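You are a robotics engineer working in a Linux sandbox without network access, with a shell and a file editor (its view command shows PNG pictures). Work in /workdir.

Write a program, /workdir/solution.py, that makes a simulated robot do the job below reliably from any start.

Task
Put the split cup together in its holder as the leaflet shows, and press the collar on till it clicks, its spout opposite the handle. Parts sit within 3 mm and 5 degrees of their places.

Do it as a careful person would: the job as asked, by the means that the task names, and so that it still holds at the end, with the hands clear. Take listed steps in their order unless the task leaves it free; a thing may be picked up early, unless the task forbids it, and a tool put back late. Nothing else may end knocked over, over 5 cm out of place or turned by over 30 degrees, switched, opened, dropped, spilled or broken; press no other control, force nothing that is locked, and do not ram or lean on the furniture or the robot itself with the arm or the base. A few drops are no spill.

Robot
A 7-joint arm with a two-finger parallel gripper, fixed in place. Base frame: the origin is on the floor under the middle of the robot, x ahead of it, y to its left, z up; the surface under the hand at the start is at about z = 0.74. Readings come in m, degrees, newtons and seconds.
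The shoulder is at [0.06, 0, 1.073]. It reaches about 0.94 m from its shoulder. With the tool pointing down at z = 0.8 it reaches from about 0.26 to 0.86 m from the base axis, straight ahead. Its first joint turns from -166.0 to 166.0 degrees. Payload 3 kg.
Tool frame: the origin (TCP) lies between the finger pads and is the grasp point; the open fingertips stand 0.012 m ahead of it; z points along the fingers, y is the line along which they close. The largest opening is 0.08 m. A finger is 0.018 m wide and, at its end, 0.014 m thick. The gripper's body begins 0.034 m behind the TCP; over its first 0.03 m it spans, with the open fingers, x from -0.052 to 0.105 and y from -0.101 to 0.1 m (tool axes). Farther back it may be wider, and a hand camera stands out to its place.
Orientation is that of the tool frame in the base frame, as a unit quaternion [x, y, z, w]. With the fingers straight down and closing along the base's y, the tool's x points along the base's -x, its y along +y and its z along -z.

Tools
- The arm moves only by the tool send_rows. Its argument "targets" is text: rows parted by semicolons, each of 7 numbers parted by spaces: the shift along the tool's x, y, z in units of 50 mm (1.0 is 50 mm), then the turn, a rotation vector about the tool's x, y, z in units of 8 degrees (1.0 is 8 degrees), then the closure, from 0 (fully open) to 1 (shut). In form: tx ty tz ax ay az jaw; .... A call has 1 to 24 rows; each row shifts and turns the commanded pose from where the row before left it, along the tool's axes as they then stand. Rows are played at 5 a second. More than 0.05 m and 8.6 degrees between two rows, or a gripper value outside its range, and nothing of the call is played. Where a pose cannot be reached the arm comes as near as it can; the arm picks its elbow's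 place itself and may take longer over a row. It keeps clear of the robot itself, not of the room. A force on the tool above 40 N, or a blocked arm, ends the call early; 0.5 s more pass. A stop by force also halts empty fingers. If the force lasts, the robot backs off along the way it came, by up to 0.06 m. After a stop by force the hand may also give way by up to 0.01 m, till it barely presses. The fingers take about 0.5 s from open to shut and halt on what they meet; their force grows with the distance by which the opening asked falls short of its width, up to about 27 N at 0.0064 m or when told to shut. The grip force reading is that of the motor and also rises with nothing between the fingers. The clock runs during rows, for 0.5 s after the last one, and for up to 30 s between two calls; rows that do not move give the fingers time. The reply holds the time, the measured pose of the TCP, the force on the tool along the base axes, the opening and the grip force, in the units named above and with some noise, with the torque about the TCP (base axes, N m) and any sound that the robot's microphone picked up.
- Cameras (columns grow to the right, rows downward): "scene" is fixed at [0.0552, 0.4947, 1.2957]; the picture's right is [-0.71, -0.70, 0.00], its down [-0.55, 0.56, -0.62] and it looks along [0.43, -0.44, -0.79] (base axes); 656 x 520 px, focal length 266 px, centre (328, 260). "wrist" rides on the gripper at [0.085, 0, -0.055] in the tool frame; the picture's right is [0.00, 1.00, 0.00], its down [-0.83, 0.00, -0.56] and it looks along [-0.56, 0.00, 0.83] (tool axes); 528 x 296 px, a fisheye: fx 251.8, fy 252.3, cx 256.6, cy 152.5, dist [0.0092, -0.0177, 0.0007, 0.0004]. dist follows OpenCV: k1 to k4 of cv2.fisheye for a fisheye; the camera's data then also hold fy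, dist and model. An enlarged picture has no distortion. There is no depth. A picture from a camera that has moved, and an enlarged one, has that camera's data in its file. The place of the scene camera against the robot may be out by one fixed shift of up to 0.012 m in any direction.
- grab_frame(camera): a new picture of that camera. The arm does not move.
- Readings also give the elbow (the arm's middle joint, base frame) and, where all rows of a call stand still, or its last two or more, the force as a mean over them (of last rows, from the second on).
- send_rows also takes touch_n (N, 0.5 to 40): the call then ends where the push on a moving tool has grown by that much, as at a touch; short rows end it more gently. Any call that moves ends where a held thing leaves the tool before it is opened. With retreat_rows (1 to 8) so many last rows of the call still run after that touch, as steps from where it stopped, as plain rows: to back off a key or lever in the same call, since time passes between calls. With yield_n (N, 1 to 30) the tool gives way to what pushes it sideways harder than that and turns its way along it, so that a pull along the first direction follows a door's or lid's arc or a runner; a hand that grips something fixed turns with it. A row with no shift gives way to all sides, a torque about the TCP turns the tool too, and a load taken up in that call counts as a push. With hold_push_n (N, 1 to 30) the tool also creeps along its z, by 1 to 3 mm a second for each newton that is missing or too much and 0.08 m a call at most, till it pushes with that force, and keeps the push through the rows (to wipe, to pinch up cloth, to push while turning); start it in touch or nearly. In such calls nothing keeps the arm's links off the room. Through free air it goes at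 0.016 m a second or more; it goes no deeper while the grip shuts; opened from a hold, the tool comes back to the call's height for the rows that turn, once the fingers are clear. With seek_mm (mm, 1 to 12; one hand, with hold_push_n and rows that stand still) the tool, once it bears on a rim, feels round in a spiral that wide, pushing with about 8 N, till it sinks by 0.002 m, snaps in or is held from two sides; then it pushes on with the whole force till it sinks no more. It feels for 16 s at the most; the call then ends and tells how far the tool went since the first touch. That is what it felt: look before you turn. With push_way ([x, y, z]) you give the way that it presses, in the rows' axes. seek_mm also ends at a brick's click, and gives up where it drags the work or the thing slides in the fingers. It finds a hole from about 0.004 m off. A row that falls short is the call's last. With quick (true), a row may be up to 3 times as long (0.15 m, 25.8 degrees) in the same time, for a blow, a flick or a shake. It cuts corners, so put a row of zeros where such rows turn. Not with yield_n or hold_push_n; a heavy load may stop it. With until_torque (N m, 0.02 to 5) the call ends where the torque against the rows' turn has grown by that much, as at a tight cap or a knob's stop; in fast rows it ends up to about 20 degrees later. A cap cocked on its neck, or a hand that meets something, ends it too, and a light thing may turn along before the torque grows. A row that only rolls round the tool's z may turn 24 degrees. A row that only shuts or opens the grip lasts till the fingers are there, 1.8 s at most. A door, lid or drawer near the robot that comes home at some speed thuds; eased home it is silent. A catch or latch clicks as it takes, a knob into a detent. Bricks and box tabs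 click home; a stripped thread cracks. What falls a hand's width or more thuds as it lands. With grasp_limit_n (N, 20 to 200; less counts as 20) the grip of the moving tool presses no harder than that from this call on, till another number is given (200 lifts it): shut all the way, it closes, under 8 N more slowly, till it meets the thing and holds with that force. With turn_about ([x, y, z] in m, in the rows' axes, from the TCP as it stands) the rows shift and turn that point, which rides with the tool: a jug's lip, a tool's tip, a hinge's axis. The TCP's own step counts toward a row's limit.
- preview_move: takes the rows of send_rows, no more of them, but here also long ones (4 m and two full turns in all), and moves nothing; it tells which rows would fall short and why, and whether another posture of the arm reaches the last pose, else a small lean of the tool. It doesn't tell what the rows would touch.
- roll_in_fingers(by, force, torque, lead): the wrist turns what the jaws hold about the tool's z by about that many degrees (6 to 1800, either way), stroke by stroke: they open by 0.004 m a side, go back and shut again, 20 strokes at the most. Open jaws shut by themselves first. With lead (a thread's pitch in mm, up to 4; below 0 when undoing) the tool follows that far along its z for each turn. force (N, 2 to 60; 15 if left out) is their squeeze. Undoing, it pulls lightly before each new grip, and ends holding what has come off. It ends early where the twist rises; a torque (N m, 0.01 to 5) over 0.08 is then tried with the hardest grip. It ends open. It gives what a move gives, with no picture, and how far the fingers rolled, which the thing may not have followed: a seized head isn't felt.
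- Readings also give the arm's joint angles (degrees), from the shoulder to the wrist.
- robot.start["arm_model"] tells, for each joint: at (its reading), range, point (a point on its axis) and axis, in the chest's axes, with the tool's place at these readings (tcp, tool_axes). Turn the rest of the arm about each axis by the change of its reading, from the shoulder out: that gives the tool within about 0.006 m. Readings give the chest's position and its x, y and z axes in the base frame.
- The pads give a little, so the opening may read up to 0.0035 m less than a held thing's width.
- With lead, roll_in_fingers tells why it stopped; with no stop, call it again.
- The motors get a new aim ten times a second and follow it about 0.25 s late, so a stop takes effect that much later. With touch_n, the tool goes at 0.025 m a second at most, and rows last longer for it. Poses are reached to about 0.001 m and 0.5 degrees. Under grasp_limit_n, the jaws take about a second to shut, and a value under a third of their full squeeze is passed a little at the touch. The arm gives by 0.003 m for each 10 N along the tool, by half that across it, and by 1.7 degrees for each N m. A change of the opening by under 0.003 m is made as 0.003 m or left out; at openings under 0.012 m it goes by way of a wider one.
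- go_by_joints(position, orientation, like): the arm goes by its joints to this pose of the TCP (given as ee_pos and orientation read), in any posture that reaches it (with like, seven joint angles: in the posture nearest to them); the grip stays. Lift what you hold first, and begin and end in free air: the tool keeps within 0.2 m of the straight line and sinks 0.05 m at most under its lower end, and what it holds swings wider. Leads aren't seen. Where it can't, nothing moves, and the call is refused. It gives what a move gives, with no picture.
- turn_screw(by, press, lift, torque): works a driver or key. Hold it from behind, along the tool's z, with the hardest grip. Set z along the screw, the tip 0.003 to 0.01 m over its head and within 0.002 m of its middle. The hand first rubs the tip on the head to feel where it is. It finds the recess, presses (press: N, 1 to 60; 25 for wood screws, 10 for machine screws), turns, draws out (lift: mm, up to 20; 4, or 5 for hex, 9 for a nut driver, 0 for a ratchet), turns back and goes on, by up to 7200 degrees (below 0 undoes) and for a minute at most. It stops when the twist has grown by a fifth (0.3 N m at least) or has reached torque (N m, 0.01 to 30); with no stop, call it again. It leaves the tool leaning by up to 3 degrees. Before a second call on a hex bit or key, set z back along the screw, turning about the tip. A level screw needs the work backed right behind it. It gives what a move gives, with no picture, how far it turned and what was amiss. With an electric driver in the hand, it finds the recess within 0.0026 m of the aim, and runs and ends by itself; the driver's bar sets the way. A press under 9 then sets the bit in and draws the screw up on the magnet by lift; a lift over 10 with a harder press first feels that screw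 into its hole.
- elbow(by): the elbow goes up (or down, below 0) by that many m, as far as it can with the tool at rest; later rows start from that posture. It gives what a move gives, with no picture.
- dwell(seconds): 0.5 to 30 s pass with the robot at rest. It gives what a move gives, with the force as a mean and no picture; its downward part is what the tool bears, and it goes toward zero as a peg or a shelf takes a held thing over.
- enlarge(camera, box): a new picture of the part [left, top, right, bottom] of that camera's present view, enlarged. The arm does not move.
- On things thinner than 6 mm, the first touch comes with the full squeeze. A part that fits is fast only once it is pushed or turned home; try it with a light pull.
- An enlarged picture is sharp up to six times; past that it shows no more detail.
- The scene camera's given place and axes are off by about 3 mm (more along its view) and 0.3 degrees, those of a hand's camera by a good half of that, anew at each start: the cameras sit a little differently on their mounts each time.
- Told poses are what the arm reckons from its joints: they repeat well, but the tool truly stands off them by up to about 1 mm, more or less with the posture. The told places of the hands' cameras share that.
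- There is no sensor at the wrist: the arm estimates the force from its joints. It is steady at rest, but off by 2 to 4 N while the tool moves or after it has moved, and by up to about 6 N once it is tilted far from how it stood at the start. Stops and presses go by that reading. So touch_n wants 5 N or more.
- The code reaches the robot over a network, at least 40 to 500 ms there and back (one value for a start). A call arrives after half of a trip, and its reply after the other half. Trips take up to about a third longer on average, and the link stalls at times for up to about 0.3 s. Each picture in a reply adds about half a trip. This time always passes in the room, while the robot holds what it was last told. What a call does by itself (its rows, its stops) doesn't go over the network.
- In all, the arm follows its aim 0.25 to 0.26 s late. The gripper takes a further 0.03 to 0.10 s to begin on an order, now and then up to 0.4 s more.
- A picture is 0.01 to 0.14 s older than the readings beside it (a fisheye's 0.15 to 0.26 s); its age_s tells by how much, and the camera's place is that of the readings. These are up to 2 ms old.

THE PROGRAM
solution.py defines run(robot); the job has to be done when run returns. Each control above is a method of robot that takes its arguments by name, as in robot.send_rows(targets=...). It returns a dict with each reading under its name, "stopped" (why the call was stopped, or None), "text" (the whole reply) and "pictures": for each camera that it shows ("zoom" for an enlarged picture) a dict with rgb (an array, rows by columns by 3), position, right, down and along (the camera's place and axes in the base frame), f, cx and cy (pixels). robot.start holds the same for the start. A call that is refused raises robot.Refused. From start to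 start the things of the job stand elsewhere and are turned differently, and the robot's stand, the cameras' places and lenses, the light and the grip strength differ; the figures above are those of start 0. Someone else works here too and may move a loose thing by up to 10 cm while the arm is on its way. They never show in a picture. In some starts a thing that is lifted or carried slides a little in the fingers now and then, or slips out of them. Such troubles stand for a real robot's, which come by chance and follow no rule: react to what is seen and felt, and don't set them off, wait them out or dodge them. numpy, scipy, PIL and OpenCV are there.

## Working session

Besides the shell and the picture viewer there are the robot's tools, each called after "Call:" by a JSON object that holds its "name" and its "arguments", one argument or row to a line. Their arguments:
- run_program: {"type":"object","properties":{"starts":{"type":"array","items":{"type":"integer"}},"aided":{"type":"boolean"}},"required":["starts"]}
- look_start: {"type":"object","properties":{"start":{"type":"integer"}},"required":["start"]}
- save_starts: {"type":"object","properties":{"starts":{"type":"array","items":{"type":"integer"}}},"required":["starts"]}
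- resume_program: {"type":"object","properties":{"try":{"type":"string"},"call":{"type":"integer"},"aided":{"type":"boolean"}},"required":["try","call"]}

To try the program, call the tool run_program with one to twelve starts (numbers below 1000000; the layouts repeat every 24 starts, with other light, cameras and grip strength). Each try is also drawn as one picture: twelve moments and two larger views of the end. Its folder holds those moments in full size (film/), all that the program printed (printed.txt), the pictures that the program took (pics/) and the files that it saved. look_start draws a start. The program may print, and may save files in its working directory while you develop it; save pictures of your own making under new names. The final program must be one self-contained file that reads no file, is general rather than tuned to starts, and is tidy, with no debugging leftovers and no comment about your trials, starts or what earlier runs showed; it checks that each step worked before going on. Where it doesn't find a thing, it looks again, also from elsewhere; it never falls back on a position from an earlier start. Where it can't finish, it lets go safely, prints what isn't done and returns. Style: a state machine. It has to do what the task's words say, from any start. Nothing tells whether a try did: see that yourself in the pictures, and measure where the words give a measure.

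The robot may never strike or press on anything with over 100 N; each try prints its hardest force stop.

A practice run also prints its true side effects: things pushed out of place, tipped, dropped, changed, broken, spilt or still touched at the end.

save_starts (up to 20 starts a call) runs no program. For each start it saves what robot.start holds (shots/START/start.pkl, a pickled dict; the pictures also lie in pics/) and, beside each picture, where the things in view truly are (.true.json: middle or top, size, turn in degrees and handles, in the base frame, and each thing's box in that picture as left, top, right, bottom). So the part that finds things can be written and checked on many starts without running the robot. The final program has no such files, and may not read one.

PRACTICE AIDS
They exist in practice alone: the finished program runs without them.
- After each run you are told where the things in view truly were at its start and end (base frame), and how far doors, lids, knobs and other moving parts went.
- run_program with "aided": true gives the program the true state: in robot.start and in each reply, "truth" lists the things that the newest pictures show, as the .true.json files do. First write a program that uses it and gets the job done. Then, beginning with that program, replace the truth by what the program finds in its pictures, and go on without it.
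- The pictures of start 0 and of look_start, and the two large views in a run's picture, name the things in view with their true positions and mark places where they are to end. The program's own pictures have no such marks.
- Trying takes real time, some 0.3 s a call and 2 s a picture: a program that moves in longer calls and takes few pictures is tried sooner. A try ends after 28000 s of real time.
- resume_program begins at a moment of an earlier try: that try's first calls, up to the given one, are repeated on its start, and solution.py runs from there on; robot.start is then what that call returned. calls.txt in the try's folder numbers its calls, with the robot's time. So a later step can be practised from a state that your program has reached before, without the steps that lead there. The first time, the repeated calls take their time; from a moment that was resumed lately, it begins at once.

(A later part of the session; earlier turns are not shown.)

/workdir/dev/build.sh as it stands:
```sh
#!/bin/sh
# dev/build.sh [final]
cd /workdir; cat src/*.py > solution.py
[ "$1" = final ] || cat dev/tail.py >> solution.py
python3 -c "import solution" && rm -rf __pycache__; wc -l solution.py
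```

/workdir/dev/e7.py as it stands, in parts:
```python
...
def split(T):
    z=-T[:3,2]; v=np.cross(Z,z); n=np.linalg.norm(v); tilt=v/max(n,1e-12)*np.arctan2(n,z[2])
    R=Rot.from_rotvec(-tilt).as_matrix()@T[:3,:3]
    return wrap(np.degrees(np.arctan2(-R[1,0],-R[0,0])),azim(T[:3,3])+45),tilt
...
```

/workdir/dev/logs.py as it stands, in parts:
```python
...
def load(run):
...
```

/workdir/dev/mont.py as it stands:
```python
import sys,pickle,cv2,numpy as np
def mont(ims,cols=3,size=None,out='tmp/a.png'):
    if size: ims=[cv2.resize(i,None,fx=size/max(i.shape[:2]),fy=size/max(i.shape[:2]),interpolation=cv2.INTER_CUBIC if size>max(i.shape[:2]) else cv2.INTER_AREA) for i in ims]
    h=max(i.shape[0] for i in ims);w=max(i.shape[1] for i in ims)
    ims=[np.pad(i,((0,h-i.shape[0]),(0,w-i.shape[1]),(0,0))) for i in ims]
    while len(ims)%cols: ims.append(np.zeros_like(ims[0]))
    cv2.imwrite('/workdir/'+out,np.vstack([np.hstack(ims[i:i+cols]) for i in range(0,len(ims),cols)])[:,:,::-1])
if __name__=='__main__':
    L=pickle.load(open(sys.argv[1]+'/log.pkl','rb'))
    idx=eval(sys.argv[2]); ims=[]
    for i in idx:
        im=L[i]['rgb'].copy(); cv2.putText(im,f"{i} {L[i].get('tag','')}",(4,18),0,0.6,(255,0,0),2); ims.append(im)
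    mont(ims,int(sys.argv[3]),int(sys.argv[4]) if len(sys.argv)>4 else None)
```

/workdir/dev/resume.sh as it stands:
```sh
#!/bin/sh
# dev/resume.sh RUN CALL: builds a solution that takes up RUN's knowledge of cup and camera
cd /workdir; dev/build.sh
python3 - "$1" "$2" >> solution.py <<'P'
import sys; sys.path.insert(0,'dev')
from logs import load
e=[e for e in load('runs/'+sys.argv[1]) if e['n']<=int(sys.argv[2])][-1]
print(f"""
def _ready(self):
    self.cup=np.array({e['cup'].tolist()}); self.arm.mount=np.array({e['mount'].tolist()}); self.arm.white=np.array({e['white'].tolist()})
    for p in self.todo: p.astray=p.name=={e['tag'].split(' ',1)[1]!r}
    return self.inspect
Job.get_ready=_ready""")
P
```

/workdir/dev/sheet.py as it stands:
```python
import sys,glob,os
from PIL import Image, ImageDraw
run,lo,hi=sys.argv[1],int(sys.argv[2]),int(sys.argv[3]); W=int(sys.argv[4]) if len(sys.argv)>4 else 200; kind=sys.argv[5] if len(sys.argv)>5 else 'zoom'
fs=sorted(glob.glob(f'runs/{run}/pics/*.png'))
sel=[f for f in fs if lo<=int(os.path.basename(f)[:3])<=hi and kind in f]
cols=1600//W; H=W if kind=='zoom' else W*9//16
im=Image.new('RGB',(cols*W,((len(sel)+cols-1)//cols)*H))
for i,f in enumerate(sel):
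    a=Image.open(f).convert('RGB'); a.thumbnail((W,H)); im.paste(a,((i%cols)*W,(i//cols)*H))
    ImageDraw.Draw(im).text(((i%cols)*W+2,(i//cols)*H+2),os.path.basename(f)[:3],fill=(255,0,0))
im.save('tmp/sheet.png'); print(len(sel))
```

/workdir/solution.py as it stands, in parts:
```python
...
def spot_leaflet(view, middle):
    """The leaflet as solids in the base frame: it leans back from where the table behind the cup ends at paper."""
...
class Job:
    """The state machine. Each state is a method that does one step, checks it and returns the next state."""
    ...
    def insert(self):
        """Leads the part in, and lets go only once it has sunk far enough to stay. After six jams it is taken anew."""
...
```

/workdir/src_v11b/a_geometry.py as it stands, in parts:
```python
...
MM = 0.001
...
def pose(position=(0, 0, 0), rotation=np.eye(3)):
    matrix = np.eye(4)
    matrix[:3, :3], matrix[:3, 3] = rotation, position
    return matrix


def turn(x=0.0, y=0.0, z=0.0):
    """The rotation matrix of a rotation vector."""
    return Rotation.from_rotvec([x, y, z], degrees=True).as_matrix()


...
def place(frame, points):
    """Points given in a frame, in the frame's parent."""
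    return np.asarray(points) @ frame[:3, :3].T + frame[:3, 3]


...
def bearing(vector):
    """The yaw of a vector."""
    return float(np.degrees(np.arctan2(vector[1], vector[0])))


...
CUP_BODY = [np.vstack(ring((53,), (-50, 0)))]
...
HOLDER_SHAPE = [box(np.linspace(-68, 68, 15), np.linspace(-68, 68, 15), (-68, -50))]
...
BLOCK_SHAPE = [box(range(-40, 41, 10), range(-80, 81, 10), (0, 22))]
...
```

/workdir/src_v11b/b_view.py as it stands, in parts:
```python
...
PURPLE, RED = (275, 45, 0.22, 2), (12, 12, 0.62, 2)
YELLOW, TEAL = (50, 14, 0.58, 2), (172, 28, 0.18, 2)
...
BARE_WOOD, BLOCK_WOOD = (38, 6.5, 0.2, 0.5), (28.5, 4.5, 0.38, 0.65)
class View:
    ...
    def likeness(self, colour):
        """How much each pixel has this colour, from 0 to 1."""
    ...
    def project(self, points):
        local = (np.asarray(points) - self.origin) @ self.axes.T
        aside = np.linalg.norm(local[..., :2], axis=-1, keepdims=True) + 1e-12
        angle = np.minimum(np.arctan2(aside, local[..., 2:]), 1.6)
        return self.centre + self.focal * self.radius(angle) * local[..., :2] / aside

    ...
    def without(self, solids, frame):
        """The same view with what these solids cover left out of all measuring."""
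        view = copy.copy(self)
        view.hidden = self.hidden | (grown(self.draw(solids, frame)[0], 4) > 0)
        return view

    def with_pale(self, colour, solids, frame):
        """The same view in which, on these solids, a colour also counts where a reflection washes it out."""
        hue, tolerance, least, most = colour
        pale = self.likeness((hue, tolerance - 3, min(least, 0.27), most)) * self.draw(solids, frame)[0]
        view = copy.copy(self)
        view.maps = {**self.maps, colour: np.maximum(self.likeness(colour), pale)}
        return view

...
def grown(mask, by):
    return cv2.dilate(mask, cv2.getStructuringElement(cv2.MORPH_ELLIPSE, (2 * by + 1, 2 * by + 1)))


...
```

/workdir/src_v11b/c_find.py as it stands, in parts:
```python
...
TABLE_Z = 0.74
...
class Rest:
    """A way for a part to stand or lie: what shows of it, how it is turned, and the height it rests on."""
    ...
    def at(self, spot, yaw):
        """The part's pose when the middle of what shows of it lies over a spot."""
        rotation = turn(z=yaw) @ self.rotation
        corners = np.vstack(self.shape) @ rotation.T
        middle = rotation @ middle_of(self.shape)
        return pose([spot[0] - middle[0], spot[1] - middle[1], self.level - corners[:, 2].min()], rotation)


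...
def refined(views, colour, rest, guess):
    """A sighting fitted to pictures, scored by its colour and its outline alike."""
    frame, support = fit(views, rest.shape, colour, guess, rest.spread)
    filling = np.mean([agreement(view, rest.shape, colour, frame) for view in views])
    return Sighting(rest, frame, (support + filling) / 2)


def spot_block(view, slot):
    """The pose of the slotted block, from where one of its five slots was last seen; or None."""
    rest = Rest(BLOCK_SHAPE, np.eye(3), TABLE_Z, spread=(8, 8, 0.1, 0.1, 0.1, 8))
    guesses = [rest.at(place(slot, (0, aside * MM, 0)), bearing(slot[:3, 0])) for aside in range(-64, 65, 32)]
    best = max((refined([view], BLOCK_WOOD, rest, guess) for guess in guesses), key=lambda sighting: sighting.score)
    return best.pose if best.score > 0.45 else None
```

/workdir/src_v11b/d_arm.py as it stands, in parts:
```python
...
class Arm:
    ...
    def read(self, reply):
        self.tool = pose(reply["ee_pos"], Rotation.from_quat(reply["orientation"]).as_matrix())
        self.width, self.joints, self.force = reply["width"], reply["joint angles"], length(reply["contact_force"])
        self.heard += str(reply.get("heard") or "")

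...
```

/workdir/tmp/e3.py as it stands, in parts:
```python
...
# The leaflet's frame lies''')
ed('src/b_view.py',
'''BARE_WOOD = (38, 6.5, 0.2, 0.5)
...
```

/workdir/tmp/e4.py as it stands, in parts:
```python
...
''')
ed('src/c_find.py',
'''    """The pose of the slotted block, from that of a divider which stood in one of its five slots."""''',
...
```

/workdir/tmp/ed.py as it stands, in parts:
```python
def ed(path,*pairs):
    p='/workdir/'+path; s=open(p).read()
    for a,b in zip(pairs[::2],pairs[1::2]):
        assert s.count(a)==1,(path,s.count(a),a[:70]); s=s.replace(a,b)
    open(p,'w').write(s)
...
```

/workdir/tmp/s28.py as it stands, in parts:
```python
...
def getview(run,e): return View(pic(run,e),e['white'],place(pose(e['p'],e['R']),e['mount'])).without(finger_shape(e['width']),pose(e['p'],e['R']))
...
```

```bash
cd /workdir && cat > tmp/s47.py <<'P'
exec(open('/workdir/tmp/s41.py').read().split("def one")[0])
R=pickle.load(open('tmp/hemmed2.pkl','rb'))
I=[]
for i in (2,3,17,18,0,4):
    r=R[i]; run,T=r['run'],r['T']
    M=re.findall(r'approach \w+ divider.*\n   sight \S+ \S+ \[(\S+), (\S+), \S+\] (\S+)',open(run+'/out.txt').read()); m=M[0]
    slot=pose((float(m[0])/1e3,float(m[1])/1e3,.746),turn(z=float(m[2])))
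    v=getview(run,T[0]).without(r['leaflet'],pose()).without(CUP_BODY+HOLDER_SHAPE,r['cup'])
    v2=copy.copy(v); v2.hidden=v.hidden|(grown(np.uint8(np.max([v.likeness(c) for c in (RED,TEAL,YELLOW)],0)>.5),2)>0)
    rest = Rest(BLOCK_SHAPE, np.eye(3), TABLE_Z, spread=(8, 8, 0.1, 0.1, 0.1, 8))
    G = [rest.at(place(slot, (0, aside * MM, 0)), bearing(slot[:3, 0])) for aside in range(-64, 65, 32)]
    im=cv2.resize(pic(run,T[0])['rgb'],None,fx=2,fy=2,interpolation=cv2.INTER_CUBIC)
    for vv,c in ((v,(0,0,255)),(v2,(255,0,0))):
        S=[refined([vv],BLOCK_WOOD,rest,g) for g in G]; print(run,M[:2],np.round([s.score for s in S],2))
        b=max(S,key=lambda s:s.score); s=BLOCK_SHAPE[0]
        cv2.polylines(im,[cv2.convexHull((v.project(place(b.pose,s[s[:,2]>0.01]))*2+.5).astype(np.int32))],True,c,1,cv2.LINE_AA)
    k=cv2.resize((v.likeness(BLOCK_WOOD)*255).astype(np.uint8),None,fx=2,fy=2)
    I+=[im[60:500,330:900],np.dstack([k]*3)[60:500,330:900]]
mont(I,4,440)
P
python3 tmp/s47.py
```

```text
runs/082_start62 [('431.0', '534.0', '146.0'), ('359.0', '428.0', '146.0')] [0.03 0.06 0.05 0.06 0.31]
runs/082_start62 [('431.0', '534.0', '146.0'), ('359.0', '428.0', '146.0')] [0.06 0.11 0.18 0.23 0.76]
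runs/082_start70 [('393.0', '477.0', '159.0'), ('348.0', '358.0', '159.0')] [0.09 0.08 0.1  0.13 0.43]
runs/082_start70 [('393.0', '477.0', '159.0'), ('348.0', '358.0', '159.0')] [0.13 0.13 0.17 0.33 0.85]
runs/110_start475 [('451.0', '583.0', '-33.0'), ('381.0', '476.0', '-33.0')] [0.34 0.06 0.08 0.06 0.09]
runs/110_start475 [('451.0', '583.0', '-33.0'), ('381.0', '476.0', '-33.0')] [0.88 0.21 0.15 0.14 0.16]
runs/110_start484 [('24.0', '790.0', '-179.0'), ('24.0', '789.0', '1.0')] [ 0.01 -0.    0.01  0.    0.25]
runs/110_start484 [('24.0', '790.0', '-179.0'), ('24.0', '789.0', '1.0')] [-0.17 -0.12 -0.03  0.11  0.81]
runs/079_start28 [('22.0', '790.0', '1.0'), ('24.0', '791.0', '-179.0')] [0.62 0.38 0.26 0.36 0.01]
runs/079_start28 [('22.0', '790.0', '1.0'), ('24.0', '791.0', '-179.0')] [0.92 0.53 0.45 0.44 0.17]
runs/100_start461 [('4.0', '556.0', '-0.0'), ('4.0', '428.0', '180.0')] [0.54 0.32 0.2  0.16 0.14]
runs/100_start461 [('4.0', '556.0', '-0.0'), ('4.0', '428.0', '180.0')] [0.75 0.59 0.43 0.29 0.19]
```

View /workdir/tmp/a.png

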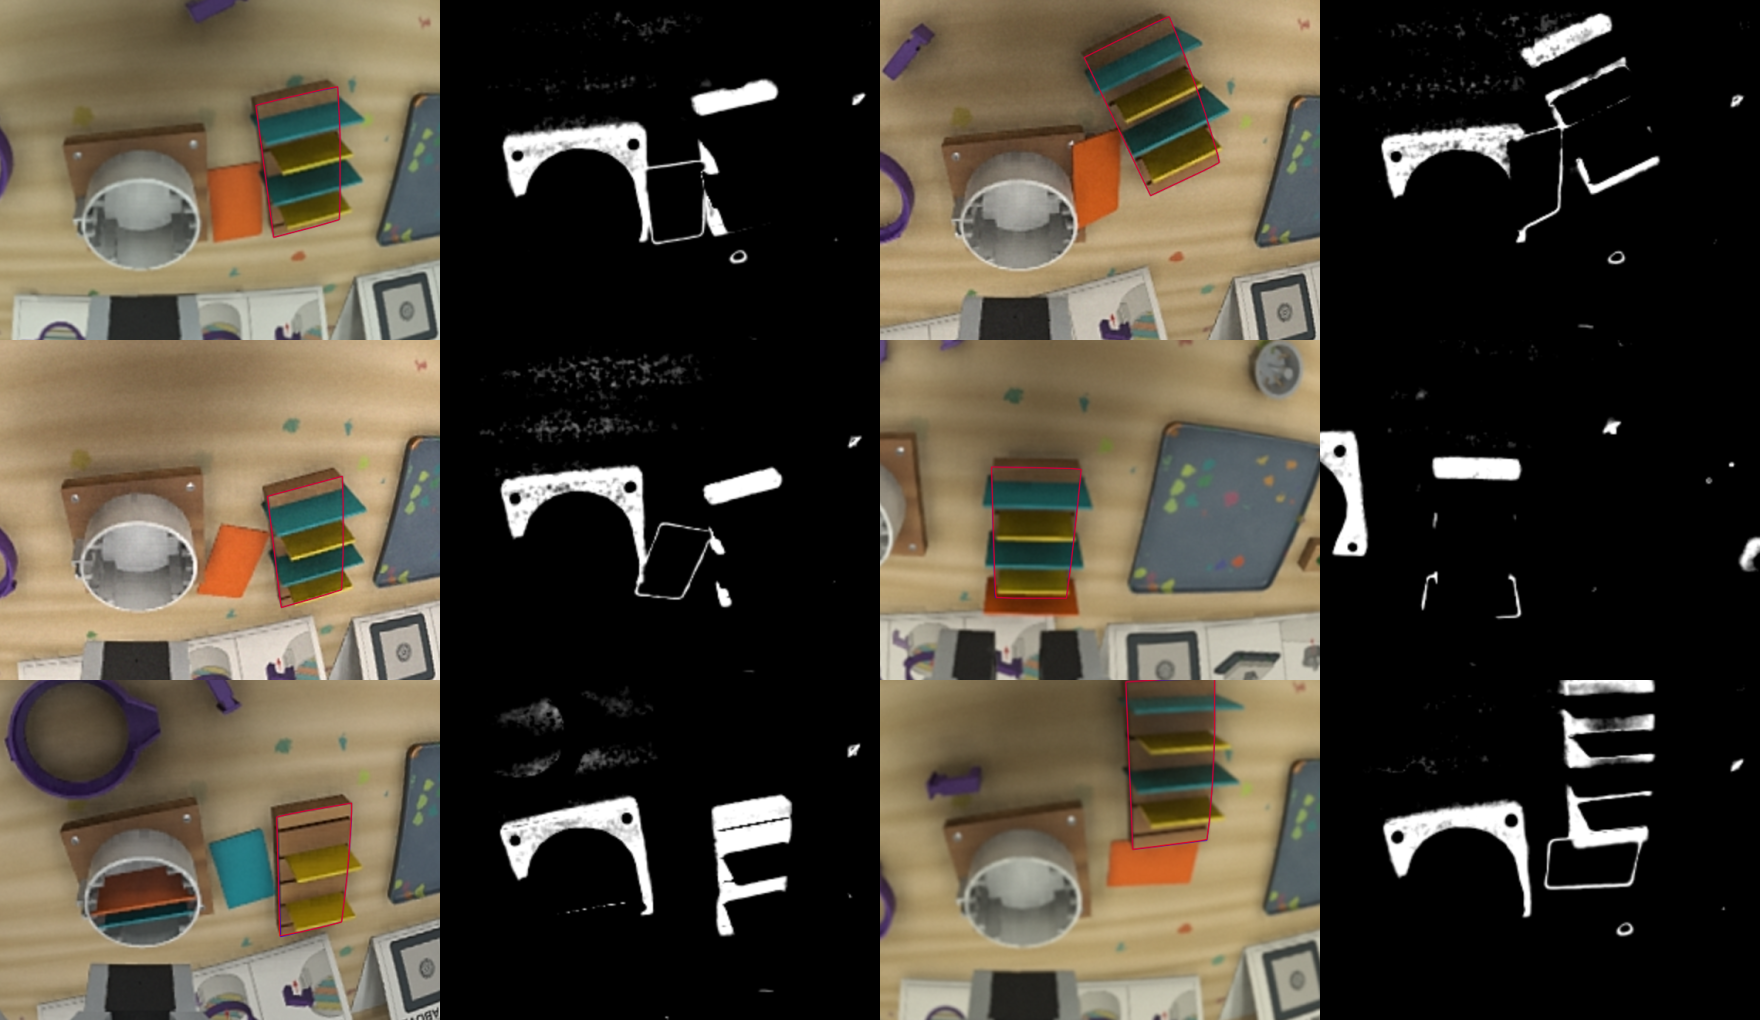

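```bash
cd /workdir/tmp && python3 - <<'P'
from ed import ed
ed('src/b_view.py', '''    def with_pale(self''', '''    def without_colours(self, *colours):
        """The same view with what has one of these colours left out of all measuring."""
        view = copy.copy(self)
        view.hidden = self.hidden | (grown(np.uint8(sum(map(self.likeness, colours)) > 0.5), 2) > 0)
        return view

    def with_pale(self''')
ed('src/c_find.py', '''    guesses = [rest.at(place(slot, (0, aside * MM, 0)), bearing(slot[:3, 0])) for aside in range(-64, 65, 32)]
    best = max((refined([view], BLOCK_WOOD, rest, guess) for guess in guesses), key=lambda sighting: sighting.score)
    return best.pose if best.score > 0.45 else None''', '''    guesses = [rest.at(place(slot, (0, aside * MM, 0)), bearing(slot[:3, 0])) for aside in range(-64, 65, 32)]
    views = [view.without_colours(RED, TEAL, YELLOW)]
    best = max((refined(views, BLOCK_WOOD, rest, guess) for guess in guesses), key=lambda sighting: sighting.score)
    return best.pose if best.score > 0.6 else None''')
P
cd /workdir && dev/build.sh && python3 tmp/s45.py >/dev/null
```

```text
1915 solution.py
```

View /workdir/tmp/a.png

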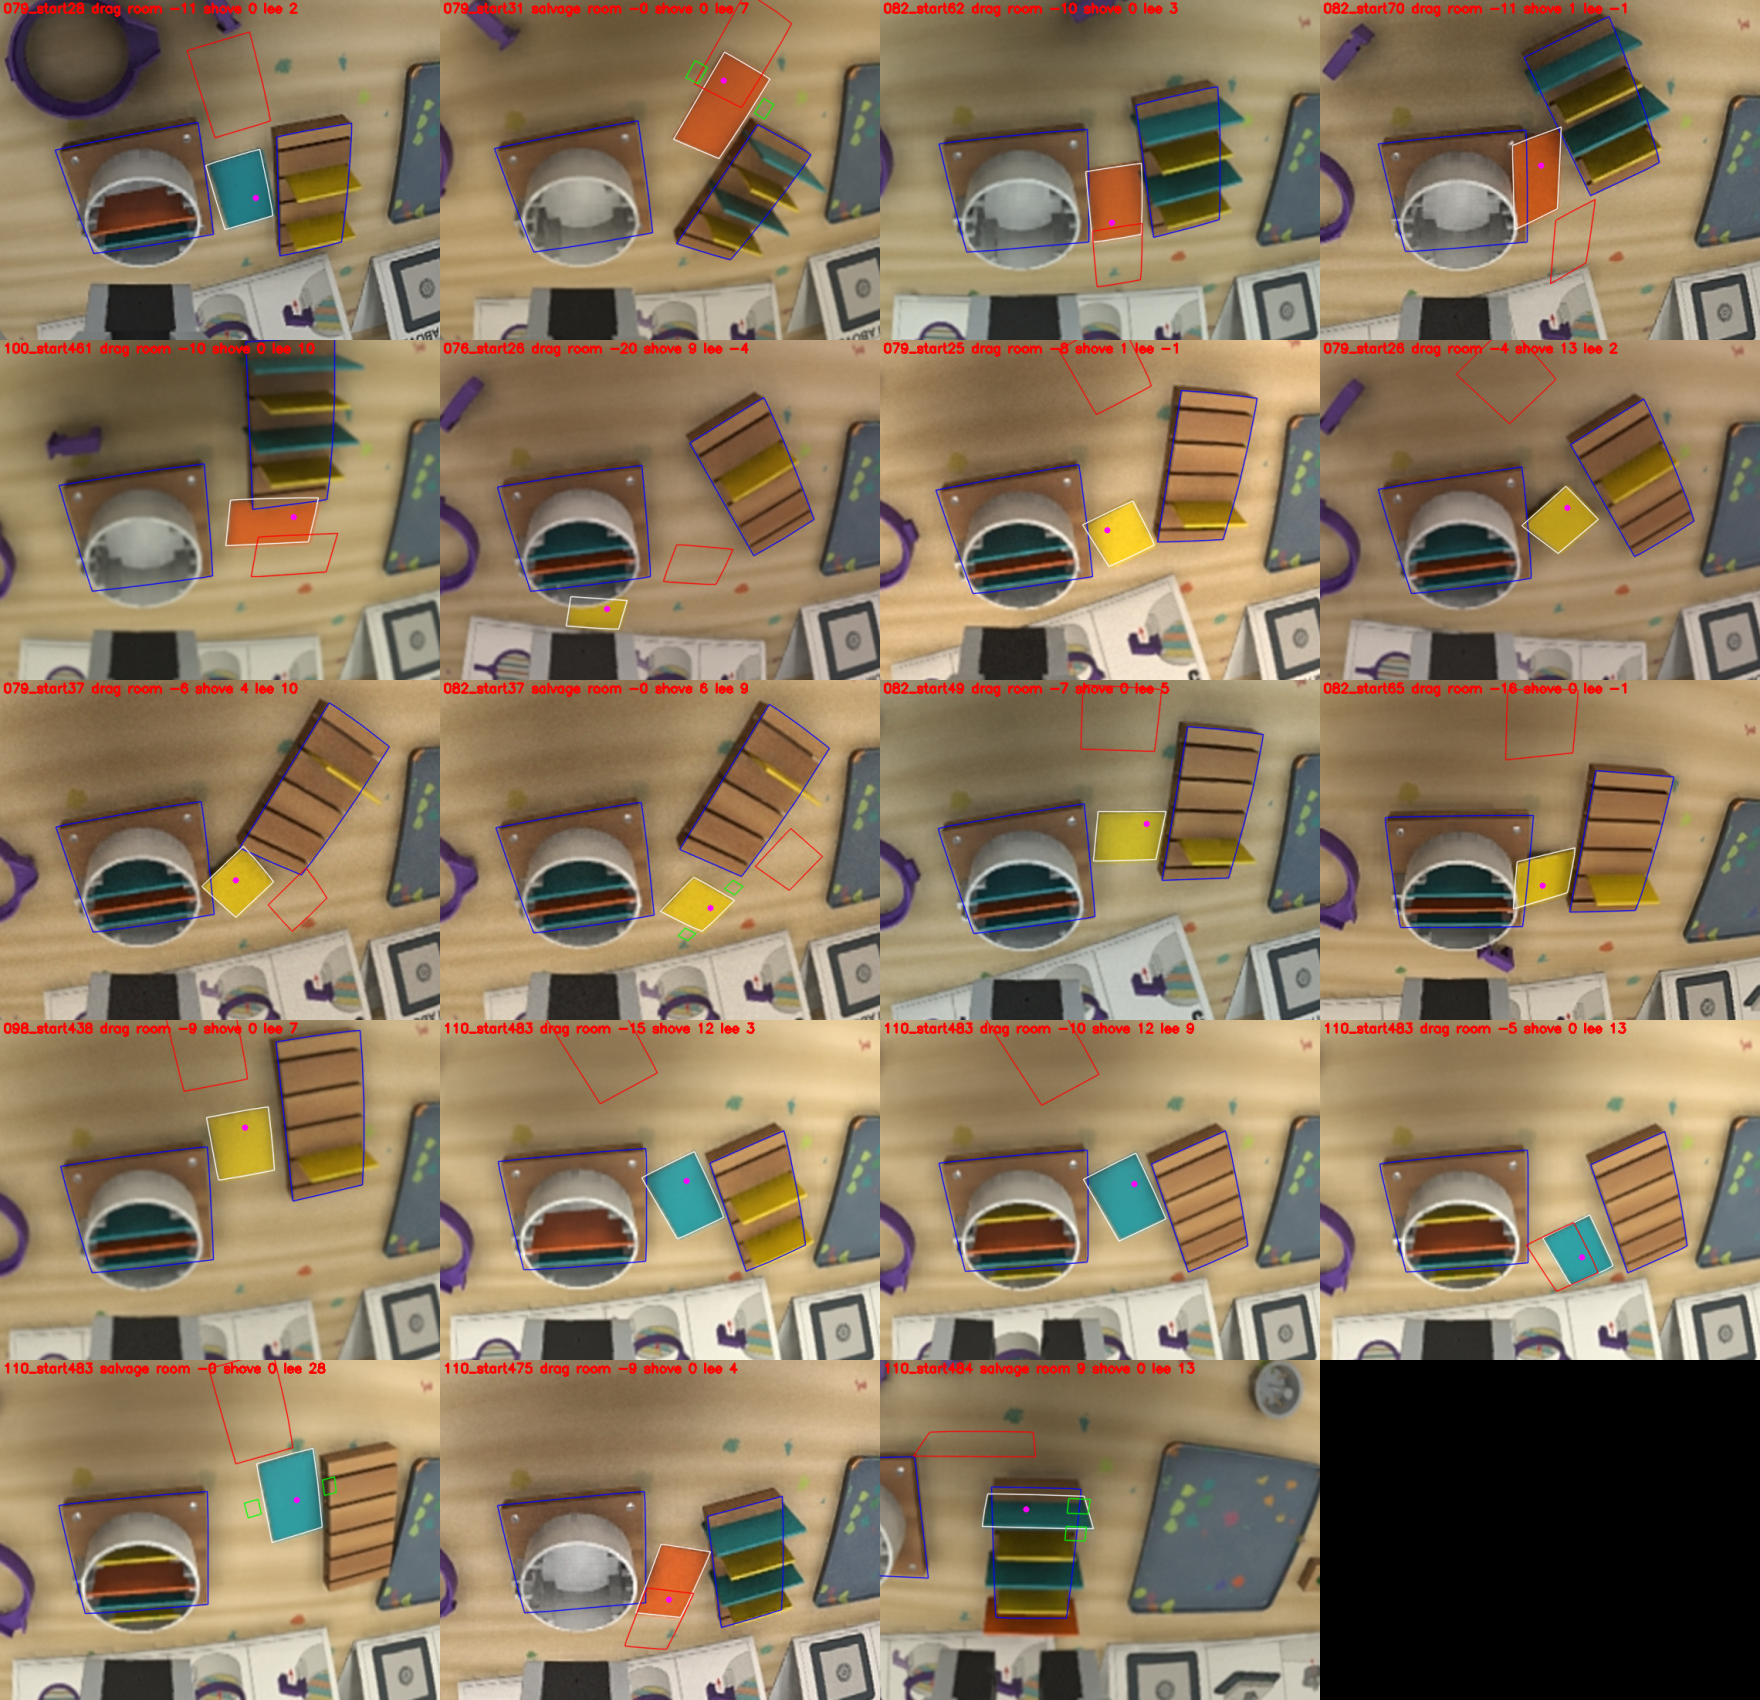

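```bash
cd /workdir && cat > dev/resume3.sh <<'E'
#!/bin/sh
# dev/resume3.sh RUN CALL: as resume.sh, with the leaflet and the block's slot as RUN knew them
cd /workdir; dev/resume.sh "$1" "$2"
python3 - "$1" "$2" >> solution.py <<'P'
import sys
exec(open('/workdir/tmp/s41.py').read().split("def one")[0])
run='runs/'+sys.argv[1]; L=load(run); n=int(sys.argv[2])
e=[e for e in L if e['n']<=n][-1]
s=[e for e in L if e['tag'].startswith('survey')][-1]
leaf=spot_leaflet(getview(run,s),e['cup'][:3,3])
m=[m for m in re.findall(r'approach \w+ divider #(\d+).*\n   sight \S+ \S+ \[(\S+), (\S+), \S+\] (\S+)',open(run+'/out.txt').read()) if int(m[0])<n][-1]
print(f"""
_ready1=Job.get_ready
def _ready3(self):
    self.leaflet=[np.array(x) for x in {[np.round(x,4).tolist() for x in leaf]}]
    self.slot=pose(({float(m[1])/1e3},{float(m[2])/1e3},.746),turn(z={float(m[3])}))
    return _ready1(self)
Job.get_ready=_ready3""")
P
E
chmod +x dev/resume3.sh
for r in 110_start483 110_start475 110_start484 100_start461 098_start438; do python3 - $r <<'P'
import sys; sys.path.insert(0,'dev')
from logs import load
print(sys.argv[1],[e['n'] for e in load('runs/'+sys.argv[1]) if e['tag'].startswith('search') and e['cam']=='wrist'][:5])
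P
done; dev/resume3.sh 110_start483 $(python3 -c "
import sys; sys.path.insert(0,'dev')
from logs import load
print([e['n'] for e in load('runs/110_start483') if e['tag'].startswith('search') and e['cam']=='wrist'][0])"); tail -c 400 solution.py
```

```text
110_start483 [99, 138, 179, 200, 220]
110_start475 [39, 81, 122, 160, 178]
110_start484 [73, 83, 85, 87, 138]
100_start461 [39, 164, 185, 205, 241]
098_start438 [129, 173, 192]
1915 solution.py
.3834, 0.9478], [1.0069, 0.3853, 0.9522], [1.0085, 0.3872, 0.9565], [1.0101, 0.3891, 0.9608], [1.0118, 0.391, 0.9652], [1.0134, 0.3929, 0.9695], [1.0151, 0.3948, 0.9738], [1.0167, 0.3966, 0.9782], [1.0183, 0.3985, 0.9825], [1.02, 0.4004, 0.9868], [1.0216, 0.4023, 0.9911], [1.0233, 0.4042, 0.9955]]]]
    self.slot=pose((0.44,0.586,.746),turn(z=-22.0))
    return _ready1(self)
Job.get_ready=_ready3
```

Call:
{"name": "resume_program", "arguments": {
  "try": "110_start483",
  "call": 99
}}

```text
start 483: the program ran to its end; ended at 172 s after 0 calls; force stops 0; side effects: split divider is still touched; picture: runs/112_start483/film.png
truly, at the start (base frame, m): short divider middle [0.44, 0.585, 0.775], turned -22.0 degrees; medium divider middle [0.403, 0.497, 0.775], turned -22.0 degrees; long divider middle [0.452, 0.615, 0.775], turned -22.0 degrees; medium divider middle [0.428, 0.556, 0.775], turned -22.0 degrees; short divider middle [0.415, 0.526, 0.775], turned -22.0 degrees; slide-in handle middle [0.516, 0.192, 0.756], turned -122.0 degrees; spout collar middle [0.707, 0.307, 0.752], turned -117.0 degrees; split cup body middle [0.563, 0.409, 0.777], turned -45.0 degrees; slotted block middle [0.428, 0.556, 0.751], turned -22.0 degrees; pouring strainer middle [0.164, 0.581, 0.757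], turned -45.0 degrees; drip tray middle [0.288, 0.705, 0.747], turned -45.0 degrees; split cup leaflet middle [0.713, 0.599, 0.873], turned -41.0 degrees
truly, at the end (base frame, m): short divider middle [0.44, 0.585, 0.871], turned -22.0 degrees; medium divider middle [0.572, 0.424, 0.779], turned 135.0 degrees; long divider middle [0.56, 0.411, 0.779], turned -45.0 degrees; medium divider middle [0.481, 0.491, 0.741], turned 71.0 degrees; short divider middle [0.415, 0.526, 0.775], turned -22.0 degrees; slide-in handle middle [0.516, 0.192, 0.756], turned -122.0 degrees; spout collar middle [0.707, 0.307, 0.752], turned -117.0 degrees; slotted block middle [0.428, 0.556, 0.751], turned -22.0 degrees; drip tray middle [0.288, 0.705, 0.747], turned -45.0 degrees; split cup body middle [0.563, 0.409, 0.777], turned -45.0 degrees; split cup leaflet middle [0.713, 0.599, 0.873], turned -41.0 degrees; pouring strainer middle [0.164, 0.581, 0.757], turned -45.0 degrees; canvas leaflet middle [0.407, 0.959, 0.873], turned -45.0 degrees; cork block middle [0.164, 0.892, 0.75], turned -45.0 degrees
                          ~~~~~~~~~~~~~~~~~~~~~~~^^^^^^^^^ KeyError: 'wrist'
```

```bash
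cd /workdir && sed -n 70,100p runs/110_start483/calls.txt | cut -c1-110; ls runs/110_start483/pics | grep png | sed -n 18,30p; python3 -c "
import pickle
print([(e['n'],e['tag'],e['cam'],round(e['time'])) for e in pickle.load(open('runs/110_start483/log.pkl','rb'))][20:30])"
```

```text
70 108.7 s send_rows
71 112.1 s send_rows
72 113.4 s send_rows
73 113.5 s enlarge
74 115.2 s send_rows
75 116.7 s send_rows
76 116.9 s enlarge
77 120.7 s send_rows
78 123.4 s send_rows
79 123.5 s enlarge
80 127.5 s send_rows
81 127.7 s grab_frame
82 131.5 s send_rows
83 131.6 s enlarge
84 135.1 s send_rows
85 135.3 s enlarge
86 139.2 s send_rows
87 139.3 s enlarge
88 143.4 s preview_move
89 154.1 s send_rows
90 157.9 s go_by_joints
91 158.0 s grab_frame
92 161.3 s send_rows
93 161.5 s enlarge
94 164.3 s send_rows
95 167.7 s send_rows
96 169.0 s send_rows
97 169.1 s enlarge
98 170.9 s send_rows
99 172.3 s send_rows
100 172.5 s enlarge
054_zoom.png
059_zoom.png
062_zoom.png
065_zoom.png
066_zoom.png
079_zoom.png
082_wrist.png
084_zoom.png
089_zoom.png
093_zoom.png
097_zoom.png
099_wrist.png
102_zoom.png
[(65, 'inspect medium divider', 'zoom', 98), (67, 'find medium divider', 'wrist', 102), (69, 'approach medium divider', 'zoom', 106), (73, 'pinch medium divider', 'zoom', 113), (76, 'lift medium divider', 'zoom', 117), (79, 'inspect medium divider', 'zoom', 123), (81, 'search medium divider', 'wrist', 128), (83, 'search medium divider', 'zoom', 132), (85, 'search medium divider', 'zoom', 135), (87, 'search medium divider', 'zoom', 139)]
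```

```bash
cd /workdir && sed -i "s#^from logs import load#import pickle#; s#for e in load('runs/'+sys.argv\[1\])#for e in pickle.load(open('runs/'+sys.argv[1]+'/log.pkl','rb'))#" dev/resume.sh && sed -i "s#^e=\[e for e in L if e\['n'\]<=n\]\[-1\]#e=[e for e in pickle.load(open(run+'/log.pkl','rb')) if e['n']<=n][-1]#" dev/resume3.sh && cat > dev/firsts.py <<'P'
import sys,pickle
for r in sys.argv[1:]: print(r,[e['n'] for e in pickle.load(open('runs/'+r+'/log.pkl','rb')) if e['tag'].startswith('search') and e['cam']=='wrist'][:8])
P
python3 dev/firsts.py 110_start483 110_start475 110_start484 100_start461 098_start438; dev/resume3.sh 110_start483 81; tail -n 12 solution.py | cut -c1-200
```

```text
110_start483 [81, 114, 150, 168, 186, 202, 219, 235]
110_start475 [31, 65, 99, 132, 148]
110_start484 [58, 66, 68, 70, 113, 146, 181, 215]
100_start461 [32, 137, 155, 172, 205, 221]
098_start438 [107, 145, 162]
1915 solution.py
def _ready(self):
    self.cup=np.array([[0.707673033464193, 0.7065400750895785, 0.0, 0.5605148310135459], [-0.7065400750895785, 0.707673033464193, -0.0, 0.4115518482697459], [-0.0, 0.0, 1.0, 0.808], [0.0, 0.0, 0.0, 1.
    for p in self.todo: p.astray=p.name=='medium divider'
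    return self.inspect
Job.get_ready=_ready

_ready1=Job.get_ready
def _ready3(self):
    self.leaflet=[np.array(x) for x in [[[0.4535, 0.7244, 0.766], [0.4551, 0.7263, 0.7703], [0.4568, 0.7282, 0.7746], [0.4584, 0.73, 0.779], [0.4601, 0.7319, 0.7833], [0.4617, 0.7338, 0.7876], [0.4634
    self.slot=pose((0.427,0.557,.746),turn(z=-22.0))
    return _ready1(self)
Job.get_ready=_ready3
```

Call:
{"name": "resume_program", "arguments": {
  "try": "110_start483",
  "call": 81
}}

```text
start 483: the program ran to its end; ended at 575 s after 228 calls; force stops 0; side effects: none; picture: runs/113_start483/film.png
truly, at the start (base frame, m): short divider middle [0.44, 0.585, 0.775], turned -22.0 degrees; medium divider middle [0.403, 0.497, 0.775], turned -22.0 degrees; long divider middle [0.452, 0.615, 0.775], turned -22.0 degrees; medium divider middle [0.428, 0.556, 0.775], turned -22.0 degrees; short divider middle [0.415, 0.526, 0.775], turned -22.0 degrees; slide-in handle middle [0.516, 0.192, 0.756], turned -122.0 degrees; spout collar middle [0.707, 0.307, 0.752], turned -117.0 degrees; split cup body middle [0.563, 0.409, 0.777], turned -45.0 degrees; slotted block middle [0.428, 0.556, 0.751], turned -22.0 degrees; pouring strainer middle [0.164, 0.581, 0.757], turned -45.0 degrees; drip tray middle [0.288, 0.705, 0.747], turned -45.0 degrees; split cup leaflet middle [0.713, 0.599, 0.873], turned -41.0 degrees
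truly, at the end (base frame, m): short divider middle [0.584, 0.436, 0.779], turned -44.0 degrees; medium divider middle [0.573, 0.424, 0.779], turned 136.0 degrees; long divider middle [0.561, 0.412, 0.779], turned -44.0 degrees; medium divider middle [0.549, 0.4, 0.779], turned -44.0 degrees; short divider middle [0.537, 0.387, 0.779], turned 136.0 degrees; slide-in handle middle [0.616, 0.359, 0.782], turned -44.0 degrees; spout collar middle [0.558, 0.415, 0.812], turned -44.0 degrees; split cup body middle [0.563, 0.409, 0.777], turned -44.0 degrees; split cup leaflet middle [0.713, 0.599, 0.873], turned -41.0 degrees; slotted block middle [0.398, 0.565, 0.751], turned -36.0 degrees
Done: the dividers and the handle are in their seats, and the collar has clicked. END t575 calls 228
```

```bash
cd /workdir && sed -n 1,70p runs/113_start483/out.txt | cut -c1-150; python3 dev/sheet.py 113_start483 0 110 440 wrist
```

```text
inspect long divider #0 t0 Q [-12.8, -5.5, 51.5, 130.5, 5.6, 53.0, -4.3]
   cup [560.2, 411.6] -44.97 mount [-0.6, 0.8, 2.3]
push_home medium divider #2 t132 Q [-6.6, 38.3, 48.7, 107.0, -36.8, 52.0, -75.1]
   touch [0.2, -0.3, -7.8] [-1.0, 0.5, 2.0]
inspect medium divider #5 t140 Q [0.2, 43.7, 46.7, 98.4, -38.2, 55.0, -73.2]
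   cup [560.1, 411.4] -44.88 mount [-0.6, 0.8, 2.3]
find medium divider #7 t141 Q [-6.5, 38.2, 48.6, 107.3, -36.8, 51.4, -75.0]
search medium divider #7 t141 Q [-6.5, 38.2, 48.6, 107.3, -36.8, 51.4, -75.0]
   sight t89 n1 [482.0, 492.0, 741.0] -109.0 0.9
size_up medium divider #15 t157 Q [-7.5, 49.5, 64.9, 104.4, -51.3, 61.9, -71.4]
   plan [-20.0, 10.0, 29.0] w 0.058 tilt 0.0 goal [577.0, 411.0, 810.0]
drag medium divider #16 t157 Q [-7.5, 49.5, 64.9, 104.4, -51.3, 61.9, -71.4]
   touch [0.2, 0.0, -3.1] [-0.2, 0.1, 1.7]
search medium divider #23 t196
   sight t88 n178 [395.0, 358.0, 741.0] 111.0 0.94
size_up medium divider #32 t212 Q [-31.4, 20.4, 74.1, 137.9, -31.3, 40.7, -80.0]
   plan [0.0, 10.0, 29.0] w 0.058 tilt 0.0 goal [577.0, 411.0, 810.0]
salvage medium divider #33 t212 Q [-31.4, 20.4, 74.1, 137.9, -31.3, 40.7, -80.0]
   touch [0.1, 0.2, -4.2] [-0.5, -0.2, 1.7]
set_down medium divider #40 t240
scoop medium divider #48 t256
stand_up medium divider #55 t269
pinch medium divider #60 t278
   hold [-1.5, 0.0, 0.8, 0.0, -0.1, 0.0] w 0.0026 sup 0.87 ov 30.8
lift medium divider #62 t279
   hold [-1.5, -0.0, 0.9, -0.0, -0.1, 0.0] w 0.0026 sup 0.81 ov 30.9
align medium divider #65 t282
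   hold [-1.5, -0.0, 0.7, -0.0, -0.1, 0.0] w 0.0026 sup 0.94 ov 30.7
insert medium divider #68 t285
   mouth [0.1, -0.1, 2.6]  [0.1, -0.0, 0.3]
   mouth [-0.1, 0.5, -26.2]  [0.1, -0.0, 0.3]
inspect medium divider #74 t296
   cup [560.8, 411.5] -44.61 mount [-0.6, 0.8, 2.3]
find short divider #77 t298
   sight t1 n89 [417.0, 590.0, 783.0] 142.0 0.9
approach short divider #79 t302
   sight t0 n90 [418.0, 591.0, 775.0] 143.0 0.85
   grip [0.0, 0.0, 40.0] 180.0 lean 0.0
grasp short divider #81 t306
pinch short divider #83 t313
   hold [-0.2, 0.0, 0.1, 0.0, 0.2, -0.0] w 0.0026 sup 0.7 ov 30.1
lift short divider #85 t314
   hold [-0.2, 0.0, 0.2, 0.0, 0.2, 0.0] w 0.0026 sup 0.93 ov 30.2
align short divider #88 t318
   hold [-0.2, -0.0, 0.0, -0.0, 0.2, -0.0] w 0.0026 sup 0.86 ov 30.0
insert short divider #91 t321
   mouth [0.4, 0.5, 2.1]  [0.0, 0.2, -0.3]
   mouth [0.0, -0.1, 2.2]  [0.0, -0.1, 0.1]
   mouth [0.3, -0.1, -25.3]  [0.0, -0.1, 0.1]
inspect short divider #99 t333
   cup [560.4, 411.5] -44.46 mount [-0.6, 0.8, 2.3]
find short divider #102 t336
   sight t1 n89 [381.0, 538.0, 783.0] 143.0 0.9
approach short divider #104 t340
   sight t0 n90 [380.0, 539.0, 776.0] -36.0 0.82
   grip [0.0, 0.0, 40.0] 180.0 lean 0.0
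grasp short divider #106 t343
pinch short divider #108 t350
   hold [-1.8, 0.0, 0.1, -0.0, 0.0, -0.0] w 0.0026 sup 0.69 ov 30.1
lift short divider #110 t351
   hold [-1.8, -0.0, 0.0, -0.0, 0.0, -0.0] w 0.0026 sup 0.92 ov 30.0
align short divider #113 t354
   hold [-1.8, -0.0, 0.1, -0.0, 0.0, 0.0] w 0.0026 sup 0.89 ov 30.1
insert short divider #117 t361
   mouth [0.2, 0.8, 2.6]  [0.2, -0.2, 0.0]
   mouth [-0.4, -0.6, 2.6]  [-0.1, 0.4, 0.0]
   mouth [-0.1, -0.1, 2.3]  [0.0, -0.1, 0.0]
   mouth [-0.1, -0.2, -26.0]  [0.0, -0.1, -0.1]
inspect short divider #127 t376
   cup [560.8, 411.6] -44.48 mount [-0.6, 0.8, 2.3]
1
```

View /workdir/tmp/sheet.png

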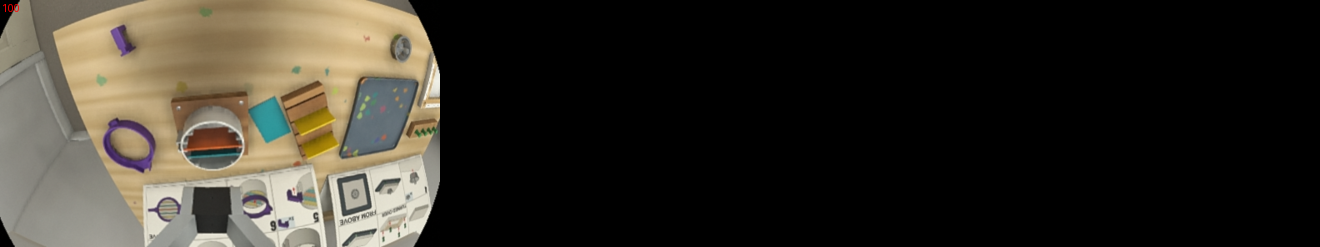

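```bash
cd /workdir && dev/resume3.sh 110_start475 31
```

```text
1915 solution.py
```

Call:
{"name": "resume_program", "arguments": {
  "try": "110_start475",
  "call": 31
}}

```text
start 475: the program ran to its end; ended at 578 s after 268 calls; force stops 1, the hardest at 40 N; side effects: none; picture: runs/114_start475/film.png
truly, at the start (base frame, m): short divider middle [0.435, 0.555, 0.775], turned -34.0 degrees; medium divider middle [0.382, 0.475, 0.775], turned -34.0 degrees; long divider middle [0.452, 0.582, 0.775], turned -34.0 degrees; medium divider middle [0.417, 0.528, 0.775], turned -34.0 degrees; short divider middle [0.399, 0.502, 0.775], turned -34.0 degrees; slide-in handle middle [0.528, 0.128, 0.756], turned -60.0 degrees; spout collar middle [0.672, 0.242, 0.752], turned 77.0 degrees; pouring strainer middle [0.129, 0.546, 0.757], turned -45.0 degrees; drip tray middle [0.253, 0.67, 0.747], turned -45.0 degrees; slotted block middle [0.417, 0.528, 0.751], turned -34.0 degrees
truly, at the end (base frame, m): short divider middle [0.549, 0.4, 0.779], turned 134.0 degrees; medium divider middle [0.537, 0.388, 0.779], turned 134.0 degrees; long divider middle [0.525, 0.376, 0.779], turned 134.0 degrees; medium divider middle [0.513, 0.364, 0.779], turned 134.0 degrees; short divider middle [0.501, 0.352, 0.779], turned 134.0 degrees; slide-in handle middle [0.579, 0.321, 0.782], turned -46.0 degrees; spout collar middle [0.522, 0.379, 0.812], turned -46.0 degrees; split cup body middle [0.528, 0.373, 0.777], turned -46.0 degrees; slotted block middle [0.417, 0.528, 0.751], turned -33.0 degrees; split cup leaflet middle [0.713, 0.589, 0.873], turned -39.0 degrees
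Done: the dividers and the handle are in their seats, and the collar has clicked. END t578 calls 268
```

```bash
cd /workdir && sed -n 1,50p runs/114_start475/out.txt | cut -c1-150; python3 dev/sheet.py 114_start475 0 120 440 wrist
```

```text
inspect long divider #0 t0 Q [-9.7, -17.2, 47.4, 139.2, 16.0, 53.7, -12.1]
   cup [524.7, 376.6] -45.16 mount [2.6, 1.0, 0.7]
find long divider #2 t57 Q [-7.7, 28.0, 45.7, 119.2, -29.5, 44.5, -78.4]
search long divider #2 t57 Q [-7.7, 28.0, 45.7, 119.2, -29.5, 44.5, -78.4]
   sight t89 n1 [495.0, 489.0, 741.0] 28.0 0.87
size_up long divider #10 t73 Q [-9.1, 51.9, 66.8, 103.5, -54.0, 63.5, -70.5]
   plan [50.0, 5.0, 29.0] w 0.058 tilt 27.0 goal [542.0, 377.0, 810.0]
drag long divider #11 t73 Q [-9.1, 51.9, 66.8, 103.5, -54.0, 63.5, -70.5]
   touch [1.0, 0.4, -4.7] [-0.6, -0.3, 0.3]
   OFF [-0.3, -0.4, 4.6, 0.1, 0.4, 0.1] [25.6, 65.9, 40.1, 55.4, -34.6, 81.3, 19.1]
search long divider #17 t110
   sight t91 n1 [547.0, 520.0, 742.0] -151.0 0.88
size_up long divider #26 t127 Q [-103.5, -42.5, 140.8, 91.4, 30.8, 57.4, -118.8]
   plan [0.0, 10.0, 29.0] w 0.058 tilt 0.0 goal [542.0, 377.0, 810.0]
salvage long divider #27 t127 Q [-103.5, -42.5, 140.8, 91.4, 30.8, 57.4, -118.8]
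   STOP stopped in row 1: the force on the tool passed its limit at 40 N (the readings are from after the stop); the commanded pose is now the measure
recover long divider #32 t147 Q [-107.9, -61.2, 147.6, 81.4, 38.8, 48.3, -181.4]
inspect long divider #33 t149 Q [-103.1, -48.5, 140.5, 84.9, 33.9, 58.5, -179.5]
   cup [524.3, 376.1] -44.98 mount [2.6, 1.0, 0.7]
find long divider #35 t152 Q [-87.3, -36.8, 120.7, 117.6, 42.2, 50.4, -125.9]
search long divider #35 t152 Q [-87.3, -36.8, 120.7, 117.6, 42.2, 50.4, -125.9]
   sight t90 n2 [546.0, 521.0, 742.0] 29.0 0.86
size_up long divider #43 t168 Q [-92.2, -52.3, 123.8, 89.4, 46.6, 64.2, -126.4]
   plan [0.0, 10.0, 29.0] w 0.058 tilt 0.0 goal [541.0, 376.0, 810.0]
salvage long divider #44 t168 Q [-92.2, -52.3, 123.8, 89.4, 46.6, 64.2, -126.4]
   touch [0.1, -0.5, -3.5] [-0.7, -2.0, 2.2]
   STOP stopped in row 4: the held thing left the tool; the commanded pose is now the measured one [0.5462, 0.5211, 0.7715] [-2.1, -0.2, 0.1]
recover long divider #50 t192 Q [-92.1, -74.6, 120.6, 79.8, 67.2, 64.0, -11.6]
inspect long divider #51 t194 Q [-88.5, -65.5, 113.4, 82.5, 61.2, 72.2, -10.5]
   cup [524.8, 376.5] -45.2 mount [2.6, 1.0, 0.7]
find long divider #53 t198 Q [-83.5, -41.3, 116.0, 117.4, 48.1, 53.0, -129.3]
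search long divider #53 t198 Q [-83.5, -41.3, 116.0, 117.4, 48.1, 53.0, -129.3]
   sight t93 n3 [542.0, 528.0, 742.0] 29.0 0.85
size_up long divider #61 t214 Q [-88.9, -56.9, 117.9, 88.1, 52.9, 68.1, -128.5]
   plan [0.0, 10.0, 29.0] w 0.058 tilt 0.0 goal [542.0, 376.0, 810.0]
salvage long divider #62 t214 Q [-88.9, -56.9, 117.9, 88.1, 52.9, 68.1, -128.5]
   touch [-0.5, 0.0, -4.0] [-1.4, -0.1, 2.5]
set_down long divider #68 t239 Q [-89.8, -77.3, 115.6, 79.1, 71.4, 68.0, -10.9]
scoop long divider #76 t253 Q [-87.4, -60.7, 112.4, 103.6, 64.0, 63.9, -88.9]
stand_up long divider #83 t267 Q [-118.4, -66.9, 125.6, 66.9, 58.3, 107.6, -81.0]
pinch long divider #88 t277 Q [-108.1, -39.4, 141.9, 107.1, 33.2, 45.2, -73.8]
   hold [0.9, -0.0, 0.6, 0.0, 0.2, -0.0] w 0.0026 sup 0.81 ov 30.6
lift long divider #90 t279 Q [-108.1, -39.4, 141.9, 107.1, 33.2, 45.2, -73.8]
   hold [0.9, -0.0, 0.7, -0.0, 0.2, 0.0] w 0.0026 sup 0.82 ov 30.7
align long divider #93 t282 Q [-105.9, -36.1, 139.0, 107.3, 30.9, 48.3, -72.6]
   hold [0.9, 0.0, 0.5, 0.0, 0.2, 0.0] w 0.0026 sup 0.69 ov 30.5
insert long divider #96 t284 Q [-104.5, -29.0, 142.3, 116.2, 25.6, 42.6, -112.1]
   mouth [0.1, -0.5, 2.0]  [0.0, -0.4, 0.0]
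   mouth [0.2, -0.6, -25.8]  [-0.3, 0.0, 0.0]
inspect long divider #102 t295 Q [-102.9, -33.3, 140.8, 115.2, 30.6, 42.4, -115.7]
5
```

```bash
cd /workdir && grep -n "STOP" runs/114_start475/out.txt; sed -n 50,75p runs/114_start475/calls.txt; ls runs/114_start475 runs/114_start475/film; python3 tmp/s32.py 114
```

```text
16:   STOP stopped in row 1: the force on the tool passed its limit at 40 N (the readings are from after the stop); the commanded pose is now the measured one [0.5476, 0.5202, 0.7522] [-1.4, 0.3, -0.1]
27:   STOP stopped in row 4: the held thing left the tool; the commanded pose is now the measured one [0.5462, 0.5211, 0.7715] [-2.1, -0.2, 0.1]
50 114.8 s send_rows
51 115.0 s grab_frame
52 118.8 s send_rows
53 118.9 s enlarge
54 122.5 s send_rows
55 122.7 s enlarge
56 126.7 s send_rows
57 126.9 s enlarge
58 131.9 s preview_move
59 134.6 s send_rows
60 140.1 s send_rows
61 145.0 s send_rows
62 146.1 s send_rows
63 147.0 s send_rows
64 148.8 s send_rows
65 151.9 s send_rows
66 152.0 s enlarge
67 156.1 s send_rows
68 156.3 s grab_frame
69 159.8 s send_rows
70 160.0 s enlarge
71 163.5 s send_rows
72 163.7 s enlarge
73 167.6 s send_rows
74 167.8 s enlarge
75 172.9 s preview_move
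runs/114_start475:
calls.txt
film
film.png
log.pkl
out.txt
pics
printed.txt
solution.py

runs/114_start475/film:
00_0s.png
01_26s.png
02_53s.png
03_95s.png
04_122s.png
05_160s.png
06_193s.png
07_248s.png
08_311s.png
09_390s.png
10_485s.png
11_578s.png
1 1
```

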